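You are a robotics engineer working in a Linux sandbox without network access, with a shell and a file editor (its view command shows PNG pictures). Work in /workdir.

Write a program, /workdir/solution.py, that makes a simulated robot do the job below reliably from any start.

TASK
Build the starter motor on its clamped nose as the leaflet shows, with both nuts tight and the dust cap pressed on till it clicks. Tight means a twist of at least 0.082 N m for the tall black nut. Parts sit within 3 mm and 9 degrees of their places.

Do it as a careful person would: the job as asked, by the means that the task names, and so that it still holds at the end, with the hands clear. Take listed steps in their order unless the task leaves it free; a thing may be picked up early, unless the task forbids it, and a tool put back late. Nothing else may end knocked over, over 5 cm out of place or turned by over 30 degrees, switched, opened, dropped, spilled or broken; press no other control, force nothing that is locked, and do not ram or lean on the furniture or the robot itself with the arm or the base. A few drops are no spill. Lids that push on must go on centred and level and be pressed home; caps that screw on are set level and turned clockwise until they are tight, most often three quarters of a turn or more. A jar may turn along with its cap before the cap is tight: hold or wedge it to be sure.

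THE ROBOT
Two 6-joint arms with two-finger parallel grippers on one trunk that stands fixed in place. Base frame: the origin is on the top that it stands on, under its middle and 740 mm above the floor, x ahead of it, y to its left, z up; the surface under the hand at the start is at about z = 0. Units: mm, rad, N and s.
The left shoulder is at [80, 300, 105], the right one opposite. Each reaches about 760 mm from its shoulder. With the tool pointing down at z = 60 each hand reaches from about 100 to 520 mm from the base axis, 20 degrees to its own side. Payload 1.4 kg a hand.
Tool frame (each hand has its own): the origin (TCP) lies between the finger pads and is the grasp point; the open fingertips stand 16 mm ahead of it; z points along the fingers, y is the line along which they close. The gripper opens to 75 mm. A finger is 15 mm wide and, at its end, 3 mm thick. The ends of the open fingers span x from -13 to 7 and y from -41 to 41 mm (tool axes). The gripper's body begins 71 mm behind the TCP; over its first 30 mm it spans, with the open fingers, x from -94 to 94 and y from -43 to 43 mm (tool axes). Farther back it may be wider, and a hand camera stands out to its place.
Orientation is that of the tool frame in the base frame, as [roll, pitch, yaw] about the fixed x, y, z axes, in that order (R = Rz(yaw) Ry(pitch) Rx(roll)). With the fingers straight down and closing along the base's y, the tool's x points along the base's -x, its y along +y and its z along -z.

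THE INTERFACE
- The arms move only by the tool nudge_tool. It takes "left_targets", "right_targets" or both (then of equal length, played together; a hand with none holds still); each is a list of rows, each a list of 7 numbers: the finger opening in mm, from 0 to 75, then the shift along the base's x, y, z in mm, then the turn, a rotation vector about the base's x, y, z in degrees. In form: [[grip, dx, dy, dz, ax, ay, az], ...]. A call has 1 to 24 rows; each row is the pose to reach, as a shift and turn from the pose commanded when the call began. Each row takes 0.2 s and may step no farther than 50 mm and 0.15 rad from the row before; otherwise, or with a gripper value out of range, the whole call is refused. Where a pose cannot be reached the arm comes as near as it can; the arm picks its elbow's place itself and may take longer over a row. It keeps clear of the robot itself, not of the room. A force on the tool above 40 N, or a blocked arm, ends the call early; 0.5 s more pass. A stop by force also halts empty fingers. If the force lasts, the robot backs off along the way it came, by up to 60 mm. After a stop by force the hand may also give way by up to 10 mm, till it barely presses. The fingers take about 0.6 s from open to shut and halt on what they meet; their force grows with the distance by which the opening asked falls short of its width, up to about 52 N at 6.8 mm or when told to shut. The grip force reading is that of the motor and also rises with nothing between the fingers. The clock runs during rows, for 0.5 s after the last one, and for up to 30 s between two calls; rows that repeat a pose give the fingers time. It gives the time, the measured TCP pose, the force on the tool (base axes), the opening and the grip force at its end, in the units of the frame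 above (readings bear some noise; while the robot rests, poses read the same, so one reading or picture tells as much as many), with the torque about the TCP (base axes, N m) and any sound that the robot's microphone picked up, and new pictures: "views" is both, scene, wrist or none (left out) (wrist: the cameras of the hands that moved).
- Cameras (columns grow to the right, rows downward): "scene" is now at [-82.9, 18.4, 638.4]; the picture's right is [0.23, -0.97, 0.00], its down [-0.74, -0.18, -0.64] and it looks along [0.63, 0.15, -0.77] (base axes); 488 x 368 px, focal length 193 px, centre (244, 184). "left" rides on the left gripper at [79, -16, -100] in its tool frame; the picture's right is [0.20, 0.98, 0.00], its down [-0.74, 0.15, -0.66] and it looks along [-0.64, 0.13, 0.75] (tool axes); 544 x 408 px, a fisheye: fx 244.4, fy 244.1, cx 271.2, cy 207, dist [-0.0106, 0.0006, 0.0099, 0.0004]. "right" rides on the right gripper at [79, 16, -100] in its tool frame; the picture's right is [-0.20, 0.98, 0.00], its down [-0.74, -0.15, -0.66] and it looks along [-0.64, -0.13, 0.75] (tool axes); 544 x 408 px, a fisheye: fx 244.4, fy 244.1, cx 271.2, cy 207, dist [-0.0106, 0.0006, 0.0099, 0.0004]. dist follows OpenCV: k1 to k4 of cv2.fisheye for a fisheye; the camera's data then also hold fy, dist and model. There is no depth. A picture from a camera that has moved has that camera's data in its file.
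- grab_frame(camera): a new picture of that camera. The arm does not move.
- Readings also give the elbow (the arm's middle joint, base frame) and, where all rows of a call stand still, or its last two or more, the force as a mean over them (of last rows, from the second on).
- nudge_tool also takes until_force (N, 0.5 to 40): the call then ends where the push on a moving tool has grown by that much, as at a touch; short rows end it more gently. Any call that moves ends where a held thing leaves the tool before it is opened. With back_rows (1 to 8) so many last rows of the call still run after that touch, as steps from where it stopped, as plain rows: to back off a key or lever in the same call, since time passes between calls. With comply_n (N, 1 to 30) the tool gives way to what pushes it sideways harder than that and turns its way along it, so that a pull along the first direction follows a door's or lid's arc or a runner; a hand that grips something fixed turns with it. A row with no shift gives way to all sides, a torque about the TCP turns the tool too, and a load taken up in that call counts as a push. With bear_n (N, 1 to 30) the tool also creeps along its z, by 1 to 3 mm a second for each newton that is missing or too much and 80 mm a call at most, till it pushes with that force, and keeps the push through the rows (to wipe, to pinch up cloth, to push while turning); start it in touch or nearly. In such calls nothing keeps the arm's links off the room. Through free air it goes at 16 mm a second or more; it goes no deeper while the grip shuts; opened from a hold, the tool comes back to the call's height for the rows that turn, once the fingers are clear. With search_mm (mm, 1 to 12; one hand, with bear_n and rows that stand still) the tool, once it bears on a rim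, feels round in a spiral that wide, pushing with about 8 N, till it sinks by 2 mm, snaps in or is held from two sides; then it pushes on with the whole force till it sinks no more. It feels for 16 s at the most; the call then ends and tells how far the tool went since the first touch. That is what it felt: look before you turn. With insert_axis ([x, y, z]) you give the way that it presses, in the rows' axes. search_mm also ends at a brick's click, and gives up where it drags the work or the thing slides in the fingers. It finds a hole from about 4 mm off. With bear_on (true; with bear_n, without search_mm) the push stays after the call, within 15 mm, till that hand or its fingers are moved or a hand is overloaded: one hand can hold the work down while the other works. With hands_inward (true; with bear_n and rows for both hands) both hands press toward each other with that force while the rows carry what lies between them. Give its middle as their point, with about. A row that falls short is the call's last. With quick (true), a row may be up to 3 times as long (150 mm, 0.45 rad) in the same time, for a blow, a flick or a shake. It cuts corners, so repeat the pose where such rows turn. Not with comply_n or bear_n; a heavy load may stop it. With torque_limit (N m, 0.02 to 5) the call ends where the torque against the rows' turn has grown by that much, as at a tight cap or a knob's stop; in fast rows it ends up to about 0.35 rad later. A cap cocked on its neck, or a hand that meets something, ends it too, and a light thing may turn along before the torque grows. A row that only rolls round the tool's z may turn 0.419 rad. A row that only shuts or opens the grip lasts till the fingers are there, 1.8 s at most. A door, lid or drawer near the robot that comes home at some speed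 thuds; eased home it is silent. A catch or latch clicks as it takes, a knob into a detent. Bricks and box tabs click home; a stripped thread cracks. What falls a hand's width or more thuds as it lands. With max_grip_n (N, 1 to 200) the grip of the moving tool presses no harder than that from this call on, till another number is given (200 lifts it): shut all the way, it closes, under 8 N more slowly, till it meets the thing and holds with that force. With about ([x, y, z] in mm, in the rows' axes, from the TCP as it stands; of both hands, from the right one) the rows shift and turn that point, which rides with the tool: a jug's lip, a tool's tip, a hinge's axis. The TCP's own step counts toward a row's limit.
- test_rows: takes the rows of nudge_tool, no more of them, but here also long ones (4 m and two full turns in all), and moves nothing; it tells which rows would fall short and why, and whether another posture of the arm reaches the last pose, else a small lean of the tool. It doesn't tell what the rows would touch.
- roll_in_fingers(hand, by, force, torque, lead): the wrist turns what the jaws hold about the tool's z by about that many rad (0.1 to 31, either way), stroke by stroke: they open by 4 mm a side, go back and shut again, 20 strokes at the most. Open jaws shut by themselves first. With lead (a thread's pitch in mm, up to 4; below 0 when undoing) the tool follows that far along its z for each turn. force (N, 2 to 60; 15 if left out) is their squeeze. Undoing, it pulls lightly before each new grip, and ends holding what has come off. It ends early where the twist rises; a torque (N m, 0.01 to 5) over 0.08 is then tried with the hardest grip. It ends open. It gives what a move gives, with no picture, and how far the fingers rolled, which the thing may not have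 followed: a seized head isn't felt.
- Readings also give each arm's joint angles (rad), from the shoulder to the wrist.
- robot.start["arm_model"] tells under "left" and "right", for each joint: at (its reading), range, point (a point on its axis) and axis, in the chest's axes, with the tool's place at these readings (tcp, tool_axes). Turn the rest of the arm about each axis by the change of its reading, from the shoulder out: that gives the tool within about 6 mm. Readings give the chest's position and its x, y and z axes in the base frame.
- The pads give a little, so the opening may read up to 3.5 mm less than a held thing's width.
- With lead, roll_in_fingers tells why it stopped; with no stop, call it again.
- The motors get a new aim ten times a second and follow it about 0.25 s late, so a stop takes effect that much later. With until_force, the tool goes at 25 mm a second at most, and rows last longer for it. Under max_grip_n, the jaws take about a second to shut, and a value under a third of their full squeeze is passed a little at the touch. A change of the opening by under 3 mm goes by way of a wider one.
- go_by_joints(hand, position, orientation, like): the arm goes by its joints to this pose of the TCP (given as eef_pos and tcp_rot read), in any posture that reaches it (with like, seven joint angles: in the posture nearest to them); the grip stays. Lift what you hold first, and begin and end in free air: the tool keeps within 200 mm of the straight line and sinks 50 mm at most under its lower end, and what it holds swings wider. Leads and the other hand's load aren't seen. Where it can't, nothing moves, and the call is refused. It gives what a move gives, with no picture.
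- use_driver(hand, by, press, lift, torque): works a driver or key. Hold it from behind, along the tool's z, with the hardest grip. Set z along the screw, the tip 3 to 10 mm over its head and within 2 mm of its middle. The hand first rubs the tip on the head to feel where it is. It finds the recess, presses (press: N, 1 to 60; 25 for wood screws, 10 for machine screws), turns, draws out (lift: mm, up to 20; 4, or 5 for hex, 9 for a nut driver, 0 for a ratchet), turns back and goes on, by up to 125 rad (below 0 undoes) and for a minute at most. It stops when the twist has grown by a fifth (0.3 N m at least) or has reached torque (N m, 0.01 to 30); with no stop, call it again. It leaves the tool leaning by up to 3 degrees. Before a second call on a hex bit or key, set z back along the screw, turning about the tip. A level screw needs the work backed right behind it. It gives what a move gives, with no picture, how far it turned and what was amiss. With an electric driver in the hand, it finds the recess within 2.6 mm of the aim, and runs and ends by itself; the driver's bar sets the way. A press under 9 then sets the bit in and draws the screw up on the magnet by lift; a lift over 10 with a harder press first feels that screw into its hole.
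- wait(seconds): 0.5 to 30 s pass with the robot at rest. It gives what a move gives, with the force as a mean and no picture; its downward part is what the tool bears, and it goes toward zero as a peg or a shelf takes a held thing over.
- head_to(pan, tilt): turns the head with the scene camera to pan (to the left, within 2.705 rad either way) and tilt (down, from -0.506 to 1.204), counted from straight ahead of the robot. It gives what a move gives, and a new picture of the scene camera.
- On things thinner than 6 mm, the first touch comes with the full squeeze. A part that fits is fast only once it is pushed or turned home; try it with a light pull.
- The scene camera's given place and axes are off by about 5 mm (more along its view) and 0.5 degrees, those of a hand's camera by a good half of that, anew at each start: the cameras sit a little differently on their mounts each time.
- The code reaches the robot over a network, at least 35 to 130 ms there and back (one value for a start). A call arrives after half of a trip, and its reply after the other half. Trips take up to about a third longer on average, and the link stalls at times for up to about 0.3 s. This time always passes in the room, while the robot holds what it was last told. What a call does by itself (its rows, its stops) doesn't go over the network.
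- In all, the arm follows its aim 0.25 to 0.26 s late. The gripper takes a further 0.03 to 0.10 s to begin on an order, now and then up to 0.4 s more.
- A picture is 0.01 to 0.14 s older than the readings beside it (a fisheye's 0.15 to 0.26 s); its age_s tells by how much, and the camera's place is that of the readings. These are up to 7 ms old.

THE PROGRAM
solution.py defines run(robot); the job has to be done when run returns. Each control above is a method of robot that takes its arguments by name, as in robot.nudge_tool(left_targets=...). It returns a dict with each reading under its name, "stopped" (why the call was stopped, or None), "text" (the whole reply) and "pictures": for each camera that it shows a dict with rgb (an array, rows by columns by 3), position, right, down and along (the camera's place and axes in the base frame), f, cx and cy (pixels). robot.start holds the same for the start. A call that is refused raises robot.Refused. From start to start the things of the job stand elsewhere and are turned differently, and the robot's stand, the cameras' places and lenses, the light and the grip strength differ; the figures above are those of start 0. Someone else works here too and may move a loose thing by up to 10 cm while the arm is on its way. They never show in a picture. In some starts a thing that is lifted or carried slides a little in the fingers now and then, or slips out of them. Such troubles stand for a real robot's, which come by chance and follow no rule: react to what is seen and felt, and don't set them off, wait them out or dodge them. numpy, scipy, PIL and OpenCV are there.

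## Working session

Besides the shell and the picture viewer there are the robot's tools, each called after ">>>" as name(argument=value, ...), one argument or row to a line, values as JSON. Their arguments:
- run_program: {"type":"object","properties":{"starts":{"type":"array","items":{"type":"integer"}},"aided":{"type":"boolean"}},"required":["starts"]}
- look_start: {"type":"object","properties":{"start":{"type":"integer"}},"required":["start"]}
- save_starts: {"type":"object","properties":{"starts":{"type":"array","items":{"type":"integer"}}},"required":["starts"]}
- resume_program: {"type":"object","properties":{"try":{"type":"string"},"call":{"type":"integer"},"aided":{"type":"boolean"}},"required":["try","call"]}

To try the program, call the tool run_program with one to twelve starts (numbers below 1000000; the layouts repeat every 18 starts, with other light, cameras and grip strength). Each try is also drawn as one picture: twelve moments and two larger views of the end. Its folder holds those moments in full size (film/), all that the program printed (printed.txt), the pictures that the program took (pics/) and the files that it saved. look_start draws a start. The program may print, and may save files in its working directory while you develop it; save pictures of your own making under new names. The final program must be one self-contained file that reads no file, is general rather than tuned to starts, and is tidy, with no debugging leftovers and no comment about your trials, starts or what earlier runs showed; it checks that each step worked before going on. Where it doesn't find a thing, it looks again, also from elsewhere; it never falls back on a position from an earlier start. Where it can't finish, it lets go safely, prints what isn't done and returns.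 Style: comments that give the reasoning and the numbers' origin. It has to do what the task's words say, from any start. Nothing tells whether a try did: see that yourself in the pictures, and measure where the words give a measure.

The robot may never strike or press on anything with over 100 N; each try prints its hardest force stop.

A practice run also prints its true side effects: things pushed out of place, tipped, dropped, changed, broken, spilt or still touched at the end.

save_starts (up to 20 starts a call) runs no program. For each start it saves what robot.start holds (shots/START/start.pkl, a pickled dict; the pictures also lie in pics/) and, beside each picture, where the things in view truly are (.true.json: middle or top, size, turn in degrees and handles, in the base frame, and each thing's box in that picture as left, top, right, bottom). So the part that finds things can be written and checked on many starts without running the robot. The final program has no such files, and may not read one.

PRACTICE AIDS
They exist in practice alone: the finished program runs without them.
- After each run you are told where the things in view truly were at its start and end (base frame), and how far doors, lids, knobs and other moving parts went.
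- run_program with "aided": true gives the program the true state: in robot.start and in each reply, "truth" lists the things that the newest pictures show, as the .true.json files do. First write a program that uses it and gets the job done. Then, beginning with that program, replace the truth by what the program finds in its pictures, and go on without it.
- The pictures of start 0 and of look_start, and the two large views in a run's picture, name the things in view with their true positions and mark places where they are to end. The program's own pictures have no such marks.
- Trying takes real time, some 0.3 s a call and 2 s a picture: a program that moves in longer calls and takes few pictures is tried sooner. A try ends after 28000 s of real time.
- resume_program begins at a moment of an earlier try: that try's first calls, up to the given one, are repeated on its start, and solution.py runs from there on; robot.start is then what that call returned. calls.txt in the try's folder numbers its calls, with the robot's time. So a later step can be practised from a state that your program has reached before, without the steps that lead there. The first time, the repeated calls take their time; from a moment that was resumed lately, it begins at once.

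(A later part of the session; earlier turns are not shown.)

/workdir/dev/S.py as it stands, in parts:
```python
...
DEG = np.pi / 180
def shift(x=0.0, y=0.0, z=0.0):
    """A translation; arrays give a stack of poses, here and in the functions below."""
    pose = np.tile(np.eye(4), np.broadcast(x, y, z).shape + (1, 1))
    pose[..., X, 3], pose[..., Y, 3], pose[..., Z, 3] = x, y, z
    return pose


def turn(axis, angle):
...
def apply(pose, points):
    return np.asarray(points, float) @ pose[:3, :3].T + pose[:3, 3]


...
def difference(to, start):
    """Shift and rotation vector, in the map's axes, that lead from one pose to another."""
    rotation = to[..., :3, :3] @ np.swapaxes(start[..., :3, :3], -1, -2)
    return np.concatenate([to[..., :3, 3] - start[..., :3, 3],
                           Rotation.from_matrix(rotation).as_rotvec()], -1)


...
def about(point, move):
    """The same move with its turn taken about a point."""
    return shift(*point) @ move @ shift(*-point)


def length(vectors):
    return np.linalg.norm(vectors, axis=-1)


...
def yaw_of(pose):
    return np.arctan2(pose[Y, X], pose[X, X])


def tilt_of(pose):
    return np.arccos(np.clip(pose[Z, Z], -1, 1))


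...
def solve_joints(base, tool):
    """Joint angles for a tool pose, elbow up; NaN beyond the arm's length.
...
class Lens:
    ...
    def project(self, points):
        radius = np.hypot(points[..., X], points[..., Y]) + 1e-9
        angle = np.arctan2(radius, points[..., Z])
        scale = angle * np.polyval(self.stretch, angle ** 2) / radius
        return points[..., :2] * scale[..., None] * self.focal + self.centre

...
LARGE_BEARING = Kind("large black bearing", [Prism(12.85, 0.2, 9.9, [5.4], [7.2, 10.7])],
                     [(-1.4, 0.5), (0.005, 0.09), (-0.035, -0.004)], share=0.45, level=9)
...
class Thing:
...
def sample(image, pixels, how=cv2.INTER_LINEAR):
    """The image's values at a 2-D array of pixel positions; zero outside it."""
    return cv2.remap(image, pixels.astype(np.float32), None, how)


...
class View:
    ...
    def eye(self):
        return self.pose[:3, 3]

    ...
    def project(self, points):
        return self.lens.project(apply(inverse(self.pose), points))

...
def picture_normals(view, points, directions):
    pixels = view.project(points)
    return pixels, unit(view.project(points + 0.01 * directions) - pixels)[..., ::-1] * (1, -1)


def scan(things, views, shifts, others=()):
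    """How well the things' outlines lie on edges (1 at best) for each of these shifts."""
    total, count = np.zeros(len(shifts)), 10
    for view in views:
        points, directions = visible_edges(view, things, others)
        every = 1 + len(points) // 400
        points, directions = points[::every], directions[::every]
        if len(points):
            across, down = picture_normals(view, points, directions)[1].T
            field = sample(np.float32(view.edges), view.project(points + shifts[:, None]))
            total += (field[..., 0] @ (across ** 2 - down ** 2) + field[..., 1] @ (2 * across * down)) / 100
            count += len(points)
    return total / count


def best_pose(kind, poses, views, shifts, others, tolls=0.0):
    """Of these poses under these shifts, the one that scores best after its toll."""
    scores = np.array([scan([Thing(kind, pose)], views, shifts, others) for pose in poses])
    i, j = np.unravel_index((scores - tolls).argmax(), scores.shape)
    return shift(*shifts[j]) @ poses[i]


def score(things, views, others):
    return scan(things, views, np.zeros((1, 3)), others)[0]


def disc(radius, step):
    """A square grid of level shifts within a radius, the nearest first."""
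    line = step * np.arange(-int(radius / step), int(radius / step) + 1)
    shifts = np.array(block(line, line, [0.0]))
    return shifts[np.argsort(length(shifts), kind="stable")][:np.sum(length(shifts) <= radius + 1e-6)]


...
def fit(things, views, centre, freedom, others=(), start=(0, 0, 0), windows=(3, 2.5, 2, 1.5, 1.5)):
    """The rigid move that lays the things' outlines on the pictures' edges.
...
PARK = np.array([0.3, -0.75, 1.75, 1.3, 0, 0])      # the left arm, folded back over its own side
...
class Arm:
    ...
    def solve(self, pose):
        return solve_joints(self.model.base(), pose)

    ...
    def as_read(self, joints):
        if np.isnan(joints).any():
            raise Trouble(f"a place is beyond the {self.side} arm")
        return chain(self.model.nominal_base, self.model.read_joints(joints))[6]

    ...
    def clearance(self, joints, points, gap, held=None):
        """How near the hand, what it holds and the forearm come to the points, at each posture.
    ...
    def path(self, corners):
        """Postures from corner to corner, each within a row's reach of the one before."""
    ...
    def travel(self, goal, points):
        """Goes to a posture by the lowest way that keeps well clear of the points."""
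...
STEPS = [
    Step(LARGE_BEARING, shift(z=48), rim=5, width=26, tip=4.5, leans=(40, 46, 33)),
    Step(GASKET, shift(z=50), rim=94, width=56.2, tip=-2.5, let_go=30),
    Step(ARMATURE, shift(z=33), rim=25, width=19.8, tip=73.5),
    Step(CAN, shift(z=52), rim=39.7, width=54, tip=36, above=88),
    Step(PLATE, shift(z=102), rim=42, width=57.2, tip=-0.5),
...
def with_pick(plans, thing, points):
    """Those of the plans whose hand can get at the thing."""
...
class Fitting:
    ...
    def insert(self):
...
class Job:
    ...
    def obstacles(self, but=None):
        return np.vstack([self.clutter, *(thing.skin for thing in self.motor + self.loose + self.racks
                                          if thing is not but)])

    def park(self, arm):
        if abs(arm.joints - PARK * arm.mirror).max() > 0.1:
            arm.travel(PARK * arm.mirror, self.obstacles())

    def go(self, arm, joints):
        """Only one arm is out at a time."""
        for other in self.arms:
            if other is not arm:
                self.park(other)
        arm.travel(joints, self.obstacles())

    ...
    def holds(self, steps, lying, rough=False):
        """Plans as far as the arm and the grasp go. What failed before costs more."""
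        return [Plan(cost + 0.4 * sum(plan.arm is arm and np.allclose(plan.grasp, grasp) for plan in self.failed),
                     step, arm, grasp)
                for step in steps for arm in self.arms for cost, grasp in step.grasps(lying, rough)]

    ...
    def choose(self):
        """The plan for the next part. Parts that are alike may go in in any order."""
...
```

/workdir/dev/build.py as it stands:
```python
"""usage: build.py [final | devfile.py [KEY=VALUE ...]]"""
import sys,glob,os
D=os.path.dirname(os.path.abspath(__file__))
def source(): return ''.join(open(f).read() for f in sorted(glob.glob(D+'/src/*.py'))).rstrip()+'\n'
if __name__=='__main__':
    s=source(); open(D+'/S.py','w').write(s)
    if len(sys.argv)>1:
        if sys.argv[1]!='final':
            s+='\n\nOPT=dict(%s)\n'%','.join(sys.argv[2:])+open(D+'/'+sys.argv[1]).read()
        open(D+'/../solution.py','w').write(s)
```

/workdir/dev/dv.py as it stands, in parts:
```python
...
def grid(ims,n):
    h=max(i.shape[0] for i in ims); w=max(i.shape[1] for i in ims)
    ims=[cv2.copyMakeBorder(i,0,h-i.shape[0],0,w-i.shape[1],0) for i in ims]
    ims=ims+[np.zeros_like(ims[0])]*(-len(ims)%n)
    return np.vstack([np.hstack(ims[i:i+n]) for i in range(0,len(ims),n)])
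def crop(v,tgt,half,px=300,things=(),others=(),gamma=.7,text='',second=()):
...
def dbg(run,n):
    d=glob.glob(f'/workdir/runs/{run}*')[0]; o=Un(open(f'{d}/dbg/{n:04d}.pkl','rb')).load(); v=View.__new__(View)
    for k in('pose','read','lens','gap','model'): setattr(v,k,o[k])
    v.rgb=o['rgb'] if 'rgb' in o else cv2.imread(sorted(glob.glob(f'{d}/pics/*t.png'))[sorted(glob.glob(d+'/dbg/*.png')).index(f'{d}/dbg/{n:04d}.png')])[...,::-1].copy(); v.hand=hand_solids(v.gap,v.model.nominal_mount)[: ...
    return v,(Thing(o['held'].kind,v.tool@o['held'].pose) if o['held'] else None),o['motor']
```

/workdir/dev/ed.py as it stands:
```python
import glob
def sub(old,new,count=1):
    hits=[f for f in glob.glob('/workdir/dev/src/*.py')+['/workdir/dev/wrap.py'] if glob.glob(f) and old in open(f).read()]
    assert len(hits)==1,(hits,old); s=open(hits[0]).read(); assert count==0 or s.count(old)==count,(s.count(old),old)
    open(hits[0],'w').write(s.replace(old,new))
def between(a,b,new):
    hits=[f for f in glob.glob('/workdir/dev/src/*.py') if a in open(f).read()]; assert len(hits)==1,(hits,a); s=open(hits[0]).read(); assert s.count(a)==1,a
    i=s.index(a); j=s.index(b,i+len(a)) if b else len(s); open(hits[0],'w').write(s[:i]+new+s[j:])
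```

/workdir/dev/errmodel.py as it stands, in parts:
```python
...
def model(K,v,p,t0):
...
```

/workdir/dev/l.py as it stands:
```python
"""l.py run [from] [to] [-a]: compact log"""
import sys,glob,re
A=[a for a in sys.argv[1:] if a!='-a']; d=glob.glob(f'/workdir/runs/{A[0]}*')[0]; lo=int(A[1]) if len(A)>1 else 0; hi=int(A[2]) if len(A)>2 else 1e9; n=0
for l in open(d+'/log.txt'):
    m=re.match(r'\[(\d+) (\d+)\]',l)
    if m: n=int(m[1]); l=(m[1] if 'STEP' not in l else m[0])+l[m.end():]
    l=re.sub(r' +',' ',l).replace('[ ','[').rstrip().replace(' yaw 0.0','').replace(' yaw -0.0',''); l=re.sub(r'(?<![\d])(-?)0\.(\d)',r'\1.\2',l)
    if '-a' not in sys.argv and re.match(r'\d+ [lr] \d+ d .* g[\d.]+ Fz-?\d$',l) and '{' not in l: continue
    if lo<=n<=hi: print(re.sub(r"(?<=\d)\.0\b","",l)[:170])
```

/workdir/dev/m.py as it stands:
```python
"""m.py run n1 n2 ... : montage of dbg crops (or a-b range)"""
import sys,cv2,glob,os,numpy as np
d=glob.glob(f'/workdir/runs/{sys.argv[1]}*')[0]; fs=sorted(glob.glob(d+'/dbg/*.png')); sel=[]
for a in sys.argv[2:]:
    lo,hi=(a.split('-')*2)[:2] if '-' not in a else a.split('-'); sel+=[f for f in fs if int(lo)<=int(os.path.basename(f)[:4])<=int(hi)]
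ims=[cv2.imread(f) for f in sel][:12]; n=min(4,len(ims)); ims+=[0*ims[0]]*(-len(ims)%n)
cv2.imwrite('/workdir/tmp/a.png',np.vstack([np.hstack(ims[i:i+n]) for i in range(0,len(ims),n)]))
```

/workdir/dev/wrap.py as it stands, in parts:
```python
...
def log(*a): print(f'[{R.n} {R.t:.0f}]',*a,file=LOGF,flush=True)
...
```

```bash
cd /workdir/dev; python l.py 027_start22 | cut -c1-130 | head -75; rm -f ../tmp/a.png
```

```text
[56 79] STEP 0 large black bearing cpu 25
56 plan 0 left cost 1.8 lean 46
60 like [250.5 -118.4 5] [.1 .1 .0] 0 L44 s44 p64
65 load [3.8 .5 .0] [-.1 .3 -.0] s28
67 line_up m2.2/49 [4.2 1.5 18.8]
69 line_up m.2/46 [.0 .1 9.3]
69 load [1.4 -.0 2] [.1 9 .0] s48 [1.4 .1 11.3] rot[9.2 -.1 .0]
71 line_up m1.1/40 [2.7 -1 9.7]
73 line_up m.3/40 [2.1 -.3 9.6]
75 peck m2.3/34 [6.4 -.0 6.4] rot[-1.4 .3 -.0]
78 line_up m2.3/44 [-3.4 1.8 15.2]
80 line_up m1.8/33 [-1.6 -.7 9.3]
82 line_up m.6/33 [-.6 -.2 9.4]
84 peck m1.3/34 [7 -3 8.6] rot[-1.7 1.6 .0]
86 line_up m2.2/45 [.4 2.5 14.7]
88 line_up m.5/34 [-.6 -.2 9.9]
90 peck m1.4/34 [6.6 -3 8.8] rot[-1.5 1 -.0]
92 line_up m1.9/43 [-.4 -.2 16]
94 line_up m1.8/29 [.2 2.7 10.5]
94 load [1.5 .1 -5.3] [.2 5.8 .0] s40 [1.7 2.8 5.2] rot[5.5 -.4 -.0]
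96 line_up m2.9/37 [.7 -3.4 6.6]
98 line_up m.4/35 [-.3 -1.4 8.2]
100 peck m4.1/18 [3.6 1.2 2.9]
102 sink m2.5/20 [3.9 -2.9 3.3] rot[-1.2 .6 -.0]
104 l 3 d [-.1 -.1 -4.4] 0 {'until_force': 9} g23.9 Fz2
106 sink m2.8/21 [3.6 -1.6 2.1] rot[-2.4 .8 -.0]
109 sink m2.2/18 [3.6 -2.2 1.1] rot[-2.9 1 -.0]
112 g m2.1/17
112 SEAT .5 s17 p18
[112 160] STEP 1 green starter gasket cpu 31
112 plan 1 left cost 1.1 lean 25
114 like [336.2 288.3 12] [.0 -.8 .0] 0 L48 s48 p89
119 load [.5 -.5 -.1] [-.2 .0 -4.2] s58
121 line_up m1.2/31 [-1.1 -.9 106.5] rot[.7 .1 -4.5]
123 line_up m1.2/33 [-.4 2 98.5]
123 load [.8 -.1 -.7] [-.8 .0 -1] s55 [.4 1.9 97.8]
125 line_up m.4/33 [-.0 -.3 97.7]
127 peck m.3/33 [-.6 -.6 89.7]
128 l 14 d [-.2 -.7 -59.8] 0 {'until_force': 9} g53.8 Fz2
130 sink m.7/32 [-.7 -.6 31.8]
133 g m.6/27
133 SEAT -.5 s21 p38
[133 190] STEP 2 starter armature cpu 34
133 plan 2 right cost .1 lean 25
136 like [309.1 -56.1 53.5] [-1.2 .1 .0] 0 L44 s44 p68
142 load [1.5 -.3 .1] [-.1 -.7 .0] s43
144 line_up m2.1/27 [-4.3 2 34.2]
146 line_up m.9/26 [-.7 .0 32.3]
148 line_up m.4/27 [.3 -2.4 30.5]
150 line_up m.5/26 [.6 -3.2 30.1]
152 peck m.5/38 [2 -4.7 19.5]
153 r 6 d [-.2 .8 -19.6] 1 {'until_force': 9} g19.3 Fz-5 TOUCH 3 stopped in row 3 (right hand):the force on the tool changed by as
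155 sink m1.2/40 [1.7 -5.4 17.1] rot[-.4 1.8 .0]
157 r 6 d [-.2 .4 -18] 1 {'until_force': 9} g19.3 Fz-4 TOUCH 3 stopped in row 3 (right hand):the force on the tool changed by as m
159 sink m.3/38 [2.4 -5.8 17] rot[-1 3.9 .0]
161 r 6 d [-.2 .4 -18] 0 {'until_force': 9} g19.1 Fz-2 TOUCH 2 stopped in row 2 (right hand):the force on the tool changed by as m
163 sink m.3/39 [1.7 -6.1 17.4] rot[-1.5 4.3 .0]
165 r 6 d [-.1 .5 -18.4] 0 {'until_force': 9} g19.1 Fz-4 TOUCH 2 stopped in row 2 (right hand):the force on the tool changed by as
167 sink m.3/38 [2.6 -6.2 17.4] rot[-1.4 4.4 .0]
169 r 6 d [-.2 .4 -18.3] 0 {'until_force': 9} g19.1 Fz-4 TOUCH 2 stopped in row 2 (right hand):the force on the tool changed by as
171 sink m.3/39 [2.8 -6.5 17.3] rot[-2.1 5 .0]
173 r 6 d [-.2 .4 -18.3] 0 {'until_force': 9} g19.1 Fz-4 TOUCH 2 stopped in row 2 (right hand):the force on the tool changed by as
175 sink m1.3/37 [3.1 -6.7 17.5] rot[-2.2 5 -.0]
177 r 6 d [-.1 .4 -18.5] 0 {'until_force': 9} g19.1 Fz-3 TOUCH 2 stopped in row 2 (right hand):the force on the tool changed by as
179 sink m1.4/38 [3.7 -6.7 17.6] rot[-2.2 5.2 -.0]
181 r 6 d [-.1 .4 -18.6] 0 {'until_force': 9} g19.1 Fz-2 TOUCH 2 stopped in row 2 (right hand):the force on the tool changed by as
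183 sink m1/38 [2.4 -7.2 17.7] rot[-2.6 5.6 -.0]
186 line_up m1.6/36 [-3.3 3.7 35.8]
188 line_up m.7/39 [-2.8 1.9 30.7]
188 load [-2.8 -.1 .1] [-.0 2.1 .0] s30 [-5.6 1.8 30.9] rot[2.5 -.5 .0]
190 line_up m.4/38 [-3.1 1.4 30.4]
192 line_up m.5/36 [-3.1 1.1 30.3]
194 peck m1/32 [3.4 -2.4 22.2]
195 r 7 d [-.8 1.2 -20.2] 1 {'until_force': 9} g19.1 Fz0 TOUCH 7 stopped in row 7 (right hand):the force on the tool changed by as
197 sink m3.4/27
```

```bash
cd /workdir/runs/027_start21; sed -n '374,380p' calls.txt | cut -c1-260; ls pics | wc -l; ls pics | sed -n '100,104p'; cd ../../dev; python m.py 027_start22 133-155 197-215; ls ../runs/027_start22/film
```

```text
374 576.6 s nudge_tool
375 577.8 s nudge_tool
376 578.9 s nudge_tool
377 580.1 s nudge_tool
378 581.3 s nudge_tool
379 582.4 s nudge_tool
380 584.0 s nudge_tool
598
1042_left.png
1045_left.json
1045_left.png
1048_left.json
1048_left.png
00_0s.png
01_30s.png
02_49s.png
03_77s.png
04_132s.png
05_167s.png
06_198s.png
07_248s.png
08_306s.png
09_377s.png
10_443s.png
11_522s.png
```

View /workdir/tmp/a.png

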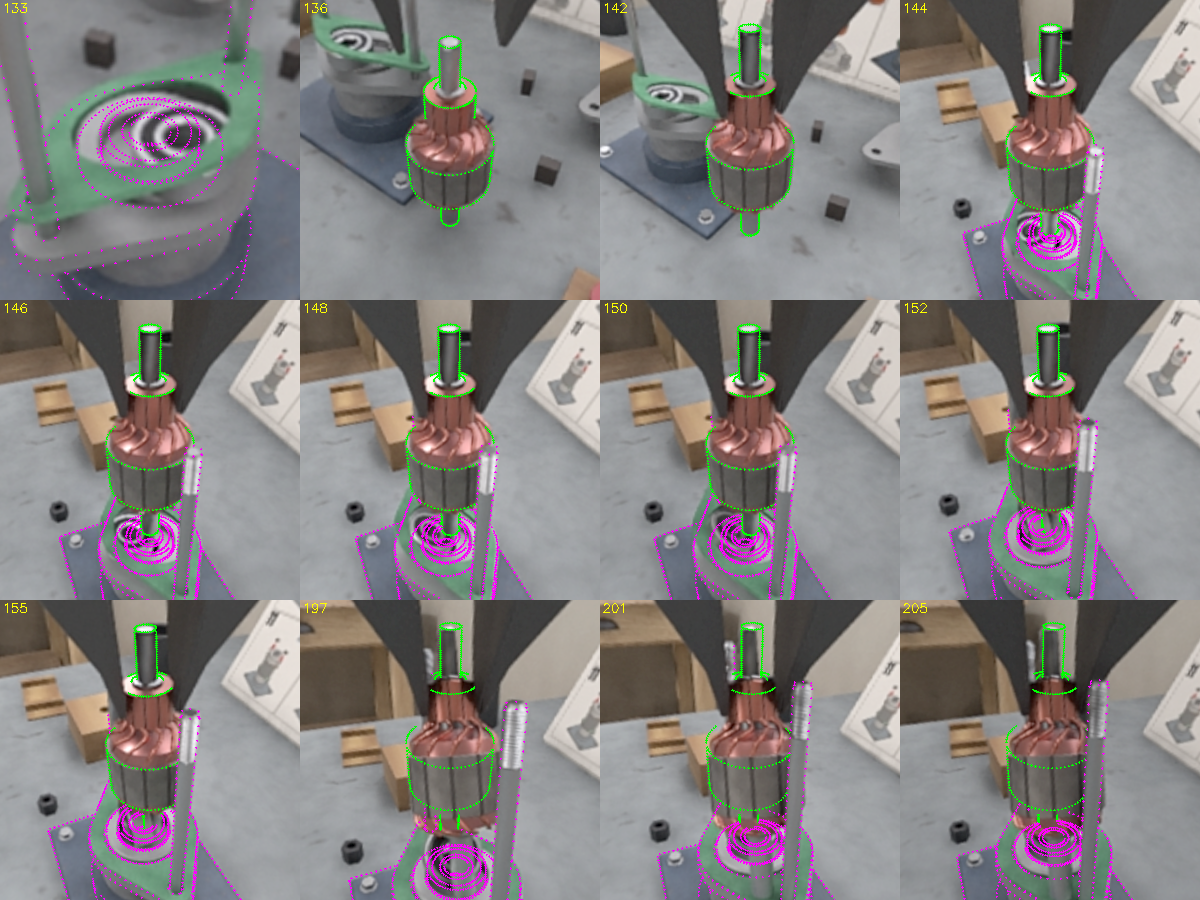

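```bash
cd /workdir/dev; rm -f ../tmp/a.png; cat > /workdir/dev/z.py <<'E'
"""z.py run px half n... : larger crops with overlays"""
from dv import *
import sys
run,px,half=sys.argv[1],int(sys.argv[2]),float(sys.argv[3]); ims=[]
for n in sys.argv[4:]:
    plain=n.endswith('p'); v,L,motor=dbg(run,int(n.rstrip('p'))); c=L.middle if L else motor[-1].middle
    o=crop(v,c,half,px,[L] if L and not plain else [],(),text=n,second=() if plain else motor); ims.append(o[px//5:-px//5])
cv2.imwrite('/workdir/tmp/a.png',grid(ims,max(1,1200//px)))
E
python z.py 027_start21 600 50 127 138p 160 220
```

```text
(no output)
```

View /workdir/tmp/a.png

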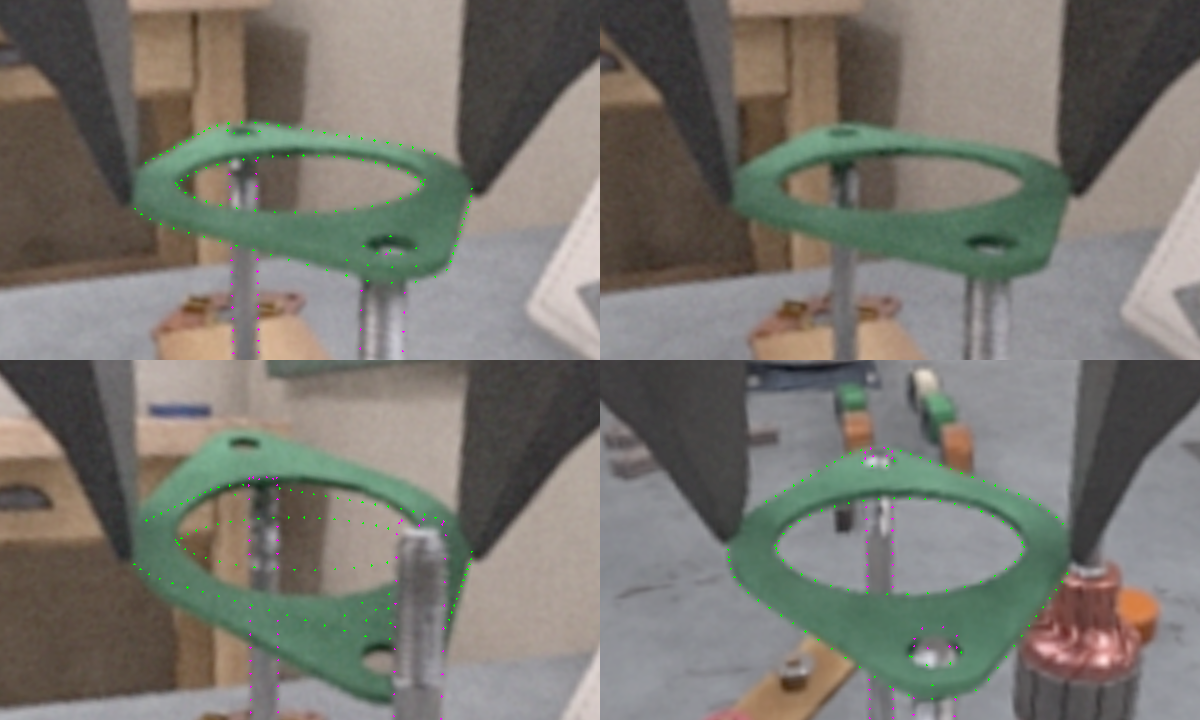

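```bash
cd /workdir/dev; export OMP_NUM_THREADS=1; cat > e1.py <<'E'
from ed import *
sub('''            across, down = picture_normals(view, points, directions)[1].T
            field = sample(np.float32(view.edges), view.project(points + shifts[:, None]))
            total += (field[..., 0] @ (across ** 2 - down ** 2) + field[..., 1] @ (2 * across * down)) / 100
            count += len(points)
''','''            pixels, normals = picture_normals(view, points, directions)
            across, down = normals.T
            # Lines that fall together in the picture count as one.
            weights = 1 / KDTree(pixels).query_ball_point(pixels, 2, return_length=True)
            field = sample(np.float32(view.edges), view.project(points + shifts[:, None])) / 100
            total += (field[..., 0] * (across ** 2 - down ** 2) + field[..., 1] * 2 * across * down) @ weights
            count += weights.sum()
''')
sub("total, count = np.zeros(len(shifts)), 10","total, count = np.zeros(len(shifts)), 5")
E
python e1.py; python build.py; cat > t4.py <<'E'
from dv import *
import sys,os
def cands(v,L):
    kind=L.kind; tool=v.tool; pads,axes=apply(tool,[0,0,13]),turn(Z,yaw_of(tool)); views=[v]; pose=L.pose
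    def refined(start, doubt):
        freedom = np.kron(np.eye(2), axes[:3, :3]) * doubt * (1, 1, 1, 1, 1, bool(kind.symmetry))
        end = fit([Thing(kind, start)], views, pads, freedom) @ start
        return score([Thing(kind, end)], views, ()), end
    kept = refined(pose, (0.1, 0.2, 0.1, 0.003, 0.015, 0.005))
    swings = np.linspace(-0.3, 0.3, 1 + 2 * int(kind.size / 2))
    shifts = apply(axes @ turn(X, np.pi / 2), disc(6, 0.5))
    slid = refined(best_pose(kind, about(pads, axes @ turn(Y, swings) @ axes.T) @ pose, views, shifts, (),0.01 * length(shifts) + 0.3 * abs(swings)[:, None]),(0.7, 0.5, 0.7, 0.01, 0.03, 0.02))
    d=difference(slid[1],pose); return kept[0],slid[0],length(d[:3]),length(d[3:])/DEG
for run in sorted(glob.glob('/workdir/runs/02[4-7]*')):
    r=os.path.basename(run); last=None; k=0; out=[]
    for f in sorted(glob.glob(run+'/dbg/*.pkl')):
        n=int(os.path.basename(f)[:4])
        try: v,L,m=dbg(r,n)
        except Exception as e: break
        if L is None: last=None; continue
        k=k+1 if L.kind is last else 0; last=L.kind
        if k<2:
            a,b,d,t=cands(v,L)
            if L.kind is LARGE_BEARING or b>a+.04: out.append(f'{n} {L.kind.name[-7:]} {a*100:.0f}/{b*100:.0f} {d:.1f} {t:.0f}°')
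    print(r,'; '.join(out))
E
python t4.py
```

```text
024_start0 
025_start0 
026_start0 
027_start19 66 bearing 29/34 2.4 0°; 68 bearing 12/38 3.7 9°
027_start20 65 bearing 38/38 0.5 0°; 68 bearing 33/33 0.1 0°
027_start21 69 bearing 33/36 0.9 2°; 71 bearing 24/40 1.7 1°; 451 n brush 22/26 1.7 0°; 967 ust cap 39/45 1.0 2°
027_start22 65 bearing 31/34 0.5 3°; 67 bearing 31/33 0.7 0°; 121  gasket 50/57 1.5 1°
```

```bash
cd /workdir/dev; export OMP_NUM_THREADS=1; rm -f ../tmp/a.png; cat > t5.py <<'E'
from dv import *
ims=[]
for r,n in (('027_start19',66),('027_start20',68),('027_start21',71)):
    v,L,m=dbg(r,n); ims.append(crop(v,L.middle,20,400,[],text=str(n))[60:-60])
for r,n in (('027_start19',66),('027_start20',68),('027_start21',71)):
    v,L,m=dbg(r,n); ims.append(crop(v,L.middle,20,400,[L],text=str(n))[60:-60])
cv2.imwrite('/workdir/tmp/a.png',grid(ims,3))
E
python t5.py; python l.py 027_start19 | cut -c1-150 | head -50;  python l.py 027_start20 0 70 -a | cut -c1-150 | head -20
```

```text
[56 79] STEP 0 large black bearing cpu 22
56 plan 0 left cost 1.8 lean 46
60 like [118.7 -68 5] [-.1 -.7 .0] 0 L37 s37 p67
66 load [-.4 -.2 -1.4] [-.1 9.9 -.0] s49
68 line_up m.5/48 [-2.7 .5 15.9] rot[10 -.5 .0]
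70 line_up m2/42 [.7 1.3 7.6]
72 line_up m.6/42 [.4 -.1 7.9]
74 peck m1.1/29 [-1.4 .4 1.8]
76 sink m4/33 [4.2 1.9 -1.1]
79 g m3.2/37
79 SEAT -1.5 s31 p52
[79 129] STEP 1 green starter gasket cpu 24
79 plan 1 right cost .8 lean 25
82 PRINT Trying again: the right arm fell short
[82 143] STEP 1 green starter gasket cpu 26
82 plan 1 right cost .8 lean 25
83 PRINT Trying again: the right arm fell short
[83 145] STEP 1 green starter gasket cpu 27
83 plan 1 right cost .9 lean 32
84 PRINT Trying again: the right arm fell short
[84 146] STEP 1 green starter gasket cpu 27
84 plan 1 right cost .9 lean 32
85 PRINT Trying again: the right arm fell short
[85 148] STEP 1 green starter gasket cpu 28
85 plan 1 right cost 1 lean 40
86 PRINT Trying again: the right arm fell short
[86 149] STEP 1 green starter gasket cpu 29
86 plan 1 left cost 1 lean 18
89 l 18 d [-39.1 -99.2 -233.9] 111 g68 Fz-2 stopped in row 16 (left hand): the arm was blocked (arm near the robot's body); the commanded pose is now 
89 PRINT Trying again: the left arm was stopped: stopped in row 16 (left hand): the arm was blocked (arm near the robot's body); the commanded pose is
[89 162] STEP 1 green starter gasket cpu 30
89 plan 1 right cost 1 lean 32
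90 l 16 d [20.7 89 206.7] 96 g68 Fz-2 stops so far:1
92 PRINT Trying again: the right arm fell short
[92 175] STEP 1 green starter gasket cpu 31
92 plan 1 right cost 1 lean 25
93 PRINT Trying again: the right arm fell short
[93 176] STEP 1 green starter gasket cpu 32
93 plan 1 left cost 1 lean 10
95 r 33 d [70.2 -604.9 197.8] 82 g68 Fz2 stops so far:1
96 PRINT Trying again: the left arm fell short
96 PRINT Stopped: the left arm fell short. Not done: green starter gasket, starter armature, black magnet can, brown brush plate, carbon brush, carbon
97 l 17 d [33.8 99.6 224.4] 107 g68 Fz-3 stops so far:1
97 END cpu 33
[56 82] STEP 0 large black bearing cpu 29
56 plan 0 right cost 2.2 lean 46
57 PRINT Trying again: the right arm fell short
[57 111] STEP 0 large black bearing cpu 30
57 plan 0 left cost 2.3 lean 46
58 r 19 d [-112.3 53.4 9.5] 114 g38.1 Fz3
59 l 19 d [228.8 -176.8 -236] 107 g38.1 Fz-0
60 like [442.7 180.7 5] [-1 .1 .0] 0 L39 s39 p64
61 l 4 d [-1.5 -1 -20.4] 0 g38.1 Fz0
62 l 3 d [.1 .4 -10.1] 0 g38.1 Fz2
63 l 2 d [.0 .0 .0] 0 g24.2 Fz-1
64 l 5 d [.4 .2 30] 0 g24.2 Fz-3
65 load [2.7 .2 .1] [.0 -.3 -.0] s33
67 l 30 d [-111.8 -47.1 46.6] 78 g24.2 Fz2
68 line_up m1.5/48 [1.9 -1.9 20.1]
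69 l 3 d [-3.2 -.4 -8.2] 1 g24.2 Fz1
70 line_up m1/46 [-2.2 -1.3 11.2]
70 load [.3 -.1 1.6] [-.5 8.5 -.0] s42 [-1.9 -1.3 12.7] rot[8.8 .0 .0]
```

View /workdir/tmp/a.png

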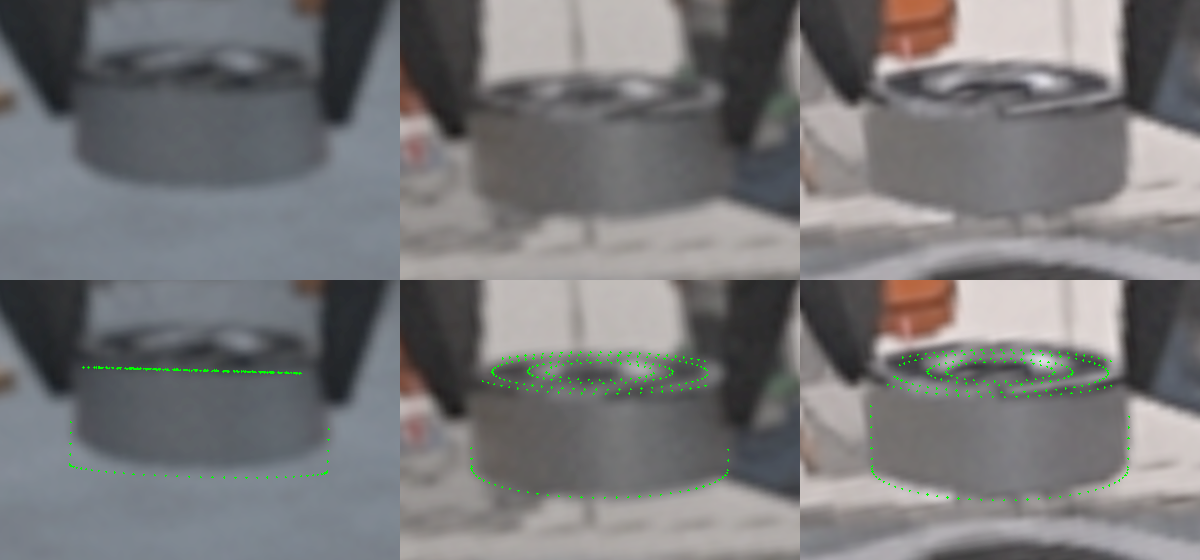

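```bash
cd /workdir/dev; cat > x1.py <<'E'
job=JOB; Lf,Rt=job.arms
def test(arm,poses):
    aims=np.array([arm.as_read(arm.solve(p)) for p in poses])
    rows=np.insert(difference(aims,arm.aim)/np.repeat([1,DEG],3),0,68,1)
    t=time.time(); r=R.test_rows(**{arm.side+'_targets':rows.tolist()}); return r
p=job.choose(); job.park(Lf)
r=test(p.arm,[shift(z=150)@p.pick,shift(z=30)@p.pick,p.pick]); log({k:v for k,v in r.items() if k!='pictures'})
for j1 in (0.9,1.5,2.2):
    Lf.travel(np.r_[j1,PARK[1:]],job.obstacles())
    log(j1,test(p.arm,[shift(z=150)@p.pick,shift(z=30)@p.pick,p.pick])['text'])
job.park(Lf)
st=STEPS[1]; th=p.thing
for q in with_pick([x for x in job.holds([st],False) if x.arm is Lf],th,job.obstacles(th))[:6]:
    log('%.1f lean %.0f'%(q.cost,180-tilt_of(q.pick)/DEG),Lf.solve(q.pick),Lf.clearance(Lf.solve(q.pick)[None],job.obstacles(th),68),test(Lf,[shift(z=150)@q.pick,shift(z=30)@q.pick,q.pick])['text'][:400])
E
python build.py wrap.py "resume=('027_start19',79)" "exp='x1.py'"
```

```text
(no output)
```

>>> resume_program(
  try="027_start19",
  call=79,
)

```text
start 19: the program ran to its end; ended at 135 s after 1 calls; force stops 0; side effects: none; picture: runs/028_start19/film.png
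truly, at the start (base frame, mm): large black bearing middle [125.0, -66.0, 5.0], turned -37.0 degrees; green starter gasket middle [171.0, 252.0, 12.0], turned -88.0 degrees; starter armature middle [347.0, 213.0, 54.0], turned 93.0 degrees; black magnet can middle [416.0, 293.0, 25.0], turned -90.0 degrees; brown brush plate middle [159.0, 124.0, 5.0], turned 100.0 degrees; carbon brush middle [364.0, 123.0, 8.0], turned 154.0 degrees; carbon brush middle [366.0, -242.0, 8.0], turned -29.0 degrees; red thrust washer middle [274.0, -111.0, 15.0], turned -104.0 degrees; alloy end cover middle [372.0, -124.0, 14.0], turned -67.0 degrees; small blue bearing middle [366.0, -284.0, 5.0], turned 37.0 degrees; steel stud washer middle [263.0, -153.0, 15.0], turned -104.0 degrees; steel stud washer middle [253.0, -196.0, 15.0], turned -104.0 degrees; tall black nut middle [337.0, 33.0, 6.0], turned 157.0 degrees; tall black nut middle [528.0, -243.0, 6.0], turned 148.0 degrees; orange dust cap middle [94.0, -141.0, 7.0], turned 137.0 degrees; five-pole core middle [335.0, -426.0, 6.0], turned -76.0 degrees
truly, at the end (base frame, mm): large black bearing middle [248.0, 30.0, 53.0], turned 30.0 degrees; green starter gasket middle [171.0, 252.0, 12.0], turned -88.0 degrees; starter armature middle [347.0, 213.0, 54.0], turned 93.0 degrees; black magnet can middle [416.0, 293.0, 25.0], turned -90.0 degrees; brown brush plate middle [159.0, 124.0, 5.0], turned 100.0 degrees; carbon brush middle [364.0, 123.0, 8.0], turned 154.0 degrees; carbon brush middle [136.0, -21.0, 8.0], turned -38.0 degrees; carbon brush middle [366.0, -242.0, 8.0], turned -29.0 degrees; red thrust washer middle [274.0, -111.0, 15.0], turned -104.0 degrees; alloy end cover middle [372.0, -124.0,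 14.0], turned -67.0 degrees; small blue bearing middle [366.0, -284.0, 5.0], turned 37.0 degrees; steel stud washer middle [263.0, -153.0, 15.0], turned -104.0 degrees; steel stud washer middle [253.0, -196.0, 15.0], turned -104.0 degrees; tall black nut middle [528.0, -243.0, 6.0], turned 148.0 degrees; orange dust cap middle [94.0, -141.0, 7.0], turned 137.0 degrees; copper lighting coil middle [223.0, -395.0, 15.0], turned 177.0 degrees
 "solution.py", line 1004, in as_read
    raise Trouble(f"a place is beyond the {self.side} arm")
<run_path>.Trouble: a place is beyond the right arm
```

```bash
cd /workdir/dev; cat ../runs/028*/log.txt | cut -c1-900
```

```text
[79 0]    plan 1 right cost 0.8 lean 25 
[80 135]   l 20 d [-27.1 319.2 204.4] 35  g29.9 Fz-2 
[80 135] Traceback (most recent call last):
  File "<string>", line 3, in test
  File "solution.py", line 1004, in as_read
    raise Trouble(f"a place is beyond the {self.side} arm")
<run_path>.Trouble: a place is beyond the right arm

[80 135] PRINT  "solution.py", line 1004, in as_read
    raise Trouble(f"a place is beyond the {self.side} arm")
<run_path>.Trouble: a place is beyond the right arm

[80 135] END cpu 2
```

```bash
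cd /workdir/dev; cat > x1.py <<'E'
job=JOB; Lf,Rt=job.arms
def test(arm,poses):
    js=np.linspace(arm.joints,arm.solve(poses[0]),8)[1:-1]
    aims=np.array([arm.as_read(j) for j in js]+[arm.as_read(arm.solve(p)) for p in poses])
    rows=np.insert(difference(aims,arm.aim)/np.repeat([1,DEG],3),0,68,1)
    t=time.time(); r=R.test_rows(**{arm.side+'_targets':rows.tolist()}); r['real']=time.time()-t; return r
p=job.choose(); job.park(Lf); log(p.arm.solve(p.pick)*10,p.arm.solve(shift(z=30)@p.pick)*10)
r=test(p.arm,[shift(z=30)@p.pick,p.pick]); log({k:v for k,v in r.items() if k!='pictures'})
for j1 in (0.9,1.5):
    Lf.travel(np.r_[j1,PARK[1:]],job.obstacles())
    log(j1,test(p.arm,[shift(z=30)@p.pick,p.pick])['text'])
job.park(Lf)
st=STEPS[1]; th=p.thing
for q in with_pick([x for x in job.holds([st],False) if x.arm is Lf],th,job.obstacles(th))[:8]:
    log('%.1f lean %.0f'%(q.cost,180-tilt_of(q.pick)/DEG),Lf.solve(q.pick),Lf.clearance(Lf.solve(q.pick)[None],job.obstacles(th),68),test(Lf,[shift(z=30)@q.pick,q.pick])['text'][:300])
E
python build.py wrap.py "resume=('027_start19',79)" "exp='x1.py'"
```

```text
(no output)
```

>>> resume_program(
  try="027_start19",
  call=79,
)

```text
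start 19: the program ran to its end; ended at 143 s after 15 calls; force stops 0; side effects: none; picture: runs/029_start19/film.png
truly, at the start (base frame, mm): large black bearing middle [125.0, -66.0, 5.0], turned -37.0 degrees; green starter gasket middle [171.0, 252.0, 12.0], turned -88.0 degrees; starter armature middle [347.0, 213.0, 54.0], turned 93.0 degrees; black magnet can middle [416.0, 293.0, 25.0], turned -90.0 degrees; brown brush plate middle [159.0, 124.0, 5.0], turned 100.0 degrees; carbon brush middle [364.0, 123.0, 8.0], turned 154.0 degrees; carbon brush middle [366.0, -242.0, 8.0], turned -29.0 degrees; red thrust washer middle [274.0, -111.0, 15.0], turned -104.0 degrees; alloy end cover middle [372.0, -124.0, 14.0], turned -67.0 degrees; small blue bearing middle [366.0, -284.0, 5.0], turned 37.0 degrees; steel stud washer middle [263.0, -153.0, 15.0], turned -104.0 degrees; steel stud washer middle [253.0, -196.0, 15.0], turned -104.0 degrees; tall black nut middle [337.0, 33.0, 6.0], turned 157.0 degrees; tall black nut middle [528.0, -243.0, 6.0], turned 148.0 degrees; orange dust cap middle [94.0, -141.0, 7.0], turned 137.0 degrees; five-pole core middle [335.0, -426.0, 6.0], turned -76.0 degrees
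truly, at the end (base frame, mm): large black bearing middle [248.0, 30.0, 53.0], turned 30.0 degrees; green starter gasket middle [171.0, 252.0, 12.0], turned -88.0 degrees; starter armature middle [347.0, 213.0, 54.0], turned 93.0 degrees; black magnet can middle [416.0, 293.0, 25.0], turned -90.0 degrees; brown brush plate middle [159.0, 124.0, 5.0], turned 100.0 degrees; carbon brush middle [364.0, 123.0, 8.0], turned 154.0 degrees; carbon brush middle [136.0, -21.0, 8.0], turned -38.0 degrees; carbon brush middle [366.0, -242.0, 8.0], turned -29.0 degrees; red thrust washer middle [274.0, -111.0, 15.0], turned -104.0 degrees; alloy end cover middle [372.0, -124.0, 14.0], turned -67.0 degrees; small blue bearing middle [366.0, -284.0, 5.0], turned 37.0 degrees; steel stud washer middle [263.0, -153.0, 15.0], turned -104.0 degrees; steel stud washer middle [253.0, -196.0, 15.0], turned -104.0 degrees; tall black nut middle [528.0, -243.0, 6.0], turned 148.0 degrees; orange dust cap middle [94.0, -141.0, 7.0], turned 137.0 degrees; copper lighting coil middle [223.0, -395.0, 15.0], turned 177.0 degrees
```

```bash
cd /workdir/dev; cat ../runs/029*/log.txt | cut -c1-900
```

```text
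[79 0]    plan 1 right cost 0.8 lean 25 
[80 135]   l 20 d [-27.1 319.2 204.4] 35  g29.9 Fz-1 
[80 135] [13.5 10.2  7.3  9.8 -1.1 -2.0] [13.5 10.7  5.2 11.4 -1.1 -2.0]
[81 135] {'stopped': None, 'text': 'right hand would fall short: row 7, 8 (row 7: the arm would meet the other arm; short by 11.0 mm and 0.017 rad; no clear posture reaches the last pose from here; it does with the tool turned by [0.384, 0.314, 0.175] rad about the base axes)', 'right hand would fall short': 'row 7, 8 (row 7: the arm would meet the other arm; short by 11.0 mm and 0.017 rad; no clear posture reaches the last pose from here; it does with the tool turned by [0.384, 0.314, 0.175] rad about the base axes)', 'real': 0.2727525234222412}
[82 137]   l 7 d [-57.1  75.8  -0.8] 34  g29.9 Fz-1 
[83 137] 0.9 right hand would fall short: row 7, 8 (row 7: the arm would meet the other arm; short by 10.0 mm and 0.017 rad; no clear posture reaches the last pose from here; it does with the tool turned by [0.384, 0.314, 0.175] rad about the base axes)
[84 139]   l 7 d [-89.7  31.6  -0.1] 34  g29.9 Fz-1 
[85 139] 1.5 right hand would fall short: row 7, 8 (row 7: the arm would meet the other arm; short by 57.0 mm and 0.105 rad; no clear posture reaches the last pose from here; it does with the tool turned by [0.192, 0.157, 0.087] rad about the base axes)
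[86 142]   l 12 d [ 147.3 -106.0   -0.2] 69  g29.9 Fz0 
[87 142] 0.3 lean 25 [-0.2 -0.6  2.6  1.1  0.4  1.4] [12.3] every row is in reach
[88 142] 0.5 lean 25 [-0.2 -0.7  2.7  1.0  0.4  1.1] [8.0] left hand would fall short: row 8 (row 8: the arm would meet the robot's body; short by 32.0 mm and 0.017 rad; another posture of the arm reaches the last pose)
[89 142] 0.5 lean 18 [-0.3 -0.6  2.6  1.0  0.3  1.2] [14.0] every row is in reach
[90 142] 0.6 lean 32 [ 0.0 -0.6  2.7  1.1  0.6  1.6] [12.0] every row is in reach
[91 142] 0.6 lean 25 [-0.2 -0.5  2.6  1.1  0.4  1.7] [9.2] every row is in reach
[92 142] 0.6 lean 18 [-0.4 -0.7  2.7  1.0  0.3  0.9] [9.2] every row is in reach
[93 142] 0.8 lean 10 [-0.5 -0.5  2.6  1.0  0.2  1.0] [14.0] every row is in reach
[94 142] 0.8 lean 32 [ 0.0 -0.8  2.7  1.1  0.5  1.3] [6.2] left hand would fall short: row 7, 8 (row 7: the arm would meet the robot's body; short by 14.0 mm and 0.087 rad; no clear posture reaches the last pose from here; it does with the tool turned by [-0.07, 0.209, -0.14] rad about the base axes)
[94 142] END cpu 2
```

```bash
cd /workdir/dev; cat > x1.py <<'E'
job=JOB; Lf,Rt=job.arms
np.set_printoptions(precision=2)
p=job.choose(); log(p.arm.joints,p.arm.solve(p.pick),p.arm.solve(shift(z=30)@p.pick))
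def g(aims,share):
    aims=np.array(aims)[:24]
    rows=np.insert(difference(aims,p.arm.aim)/np.repeat([1,DEG],3),0,68,1)
    log(len(aims),R.test_rows(**{p.arm.side+'_targets':rows.tolist()})['text'])
    log(solve_joints(p.arm.model.nominal_base,aims)[::2])
p.arm.glide=g
job.go(p.arm,p.arm.solve(shift(z=30)@p.pick))
E
python build.py wrap.py "resume=('027_start20',56)" "exp='x1.py'"
```

```text
(no output)
```

>>> resume_program(
  try="027_start20",
  call=56,
)

```text
start 20: the program ran to its end; ended at 84 s after 1 calls; force stops 0; side effects: none; picture: runs/030_start20/film.png
truly, at the start (base frame, mm): large black bearing middle [449.0, 161.0, 5.0], turned 49.0 degrees; green starter gasket middle [257.0, 391.0, 12.0], turned -106.0 degrees; starter armature middle [275.0, 264.0, 54.0], turned -108.0 degrees; black magnet can middle [167.0, 180.0, 25.0], turned 177.0 degrees; brown brush plate middle [471.0, 285.0, 5.0], turned 95.0 degrees; carbon brush middle [345.0, -117.0, 8.0], turned -34.0 degrees; carbon brush middle [322.0, 290.0, 8.0], turned -176.0 degrees; carbon brush middle [352.0, 26.0, 8.0], turned 58.0 degrees; alloy end cover middle [240.0, 78.0, 14.0], turned -83.0 degrees; small blue bearing middle [489.0, 45.0, 5.0], turned 124.0 degrees; tall black nut middle [389.0, -188.0, 6.0], turned -75.0 degrees; tall black nut middle [307.0, -226.0, 6.0], turned 122.0 degrees; orange dust cap middle [469.0, -112.0, 7.0], turned 109.0 degrees; armature holder middle [378.0, 285.0, 16.0], turned -90.0 degrees; five-pole core middle [435.0, -326.0, 6.0], turned -76.0 degrees; copper lighting coil middle [323.0, -295.0, 15.0], turned 177.0 degrees
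truly, at the end (base frame, mm): large black bearing middle [449.0, 161.0, 5.0], turned 49.0 degrees; green starter gasket middle [257.0, 391.0, 12.0], turned -106.0 degrees; starter armature middle [275.0, 264.0, 54.0], turned -108.0 degrees; black magnet can middle [167.0, 180.0, 25.0], turned 177.0 degrees; brown brush plate middle [471.0, 285.0, 5.0], turned 95.0 degrees; carbon brush middle [198.0, 287.0, 8.0], turned -122.0 degrees; carbon brush middle [322.0, 290.0, 8.0], turned -176.0 degrees; carbon brush middle [352.0, 26.0, 8.0], turned 58.0 degrees; alloy end cover middle [240.0, 78.0, 14.0], turned -83.0 degrees; small blue bearing middle [489.0, 45.0, 5.0], turned 124.0 degrees; tall black nut middle [389.0, -188.0, 6.0], turned -75.0 degrees; tall black nut middle [307.0, -226.0, 6.0], turned 122.0 degrees; orange dust cap middle [469.0, -112.0, 7.0], turned 109.0 degrees; cream source coil middle [264.0, -400.0, 18.0], turned -176.0 degrees; green charging coil middle [323.0, -365.0, 15.0], turned -173.0 degrees; green charging coil middle [263.0, -330.0, 15.0], turned -177.0 degrees
```

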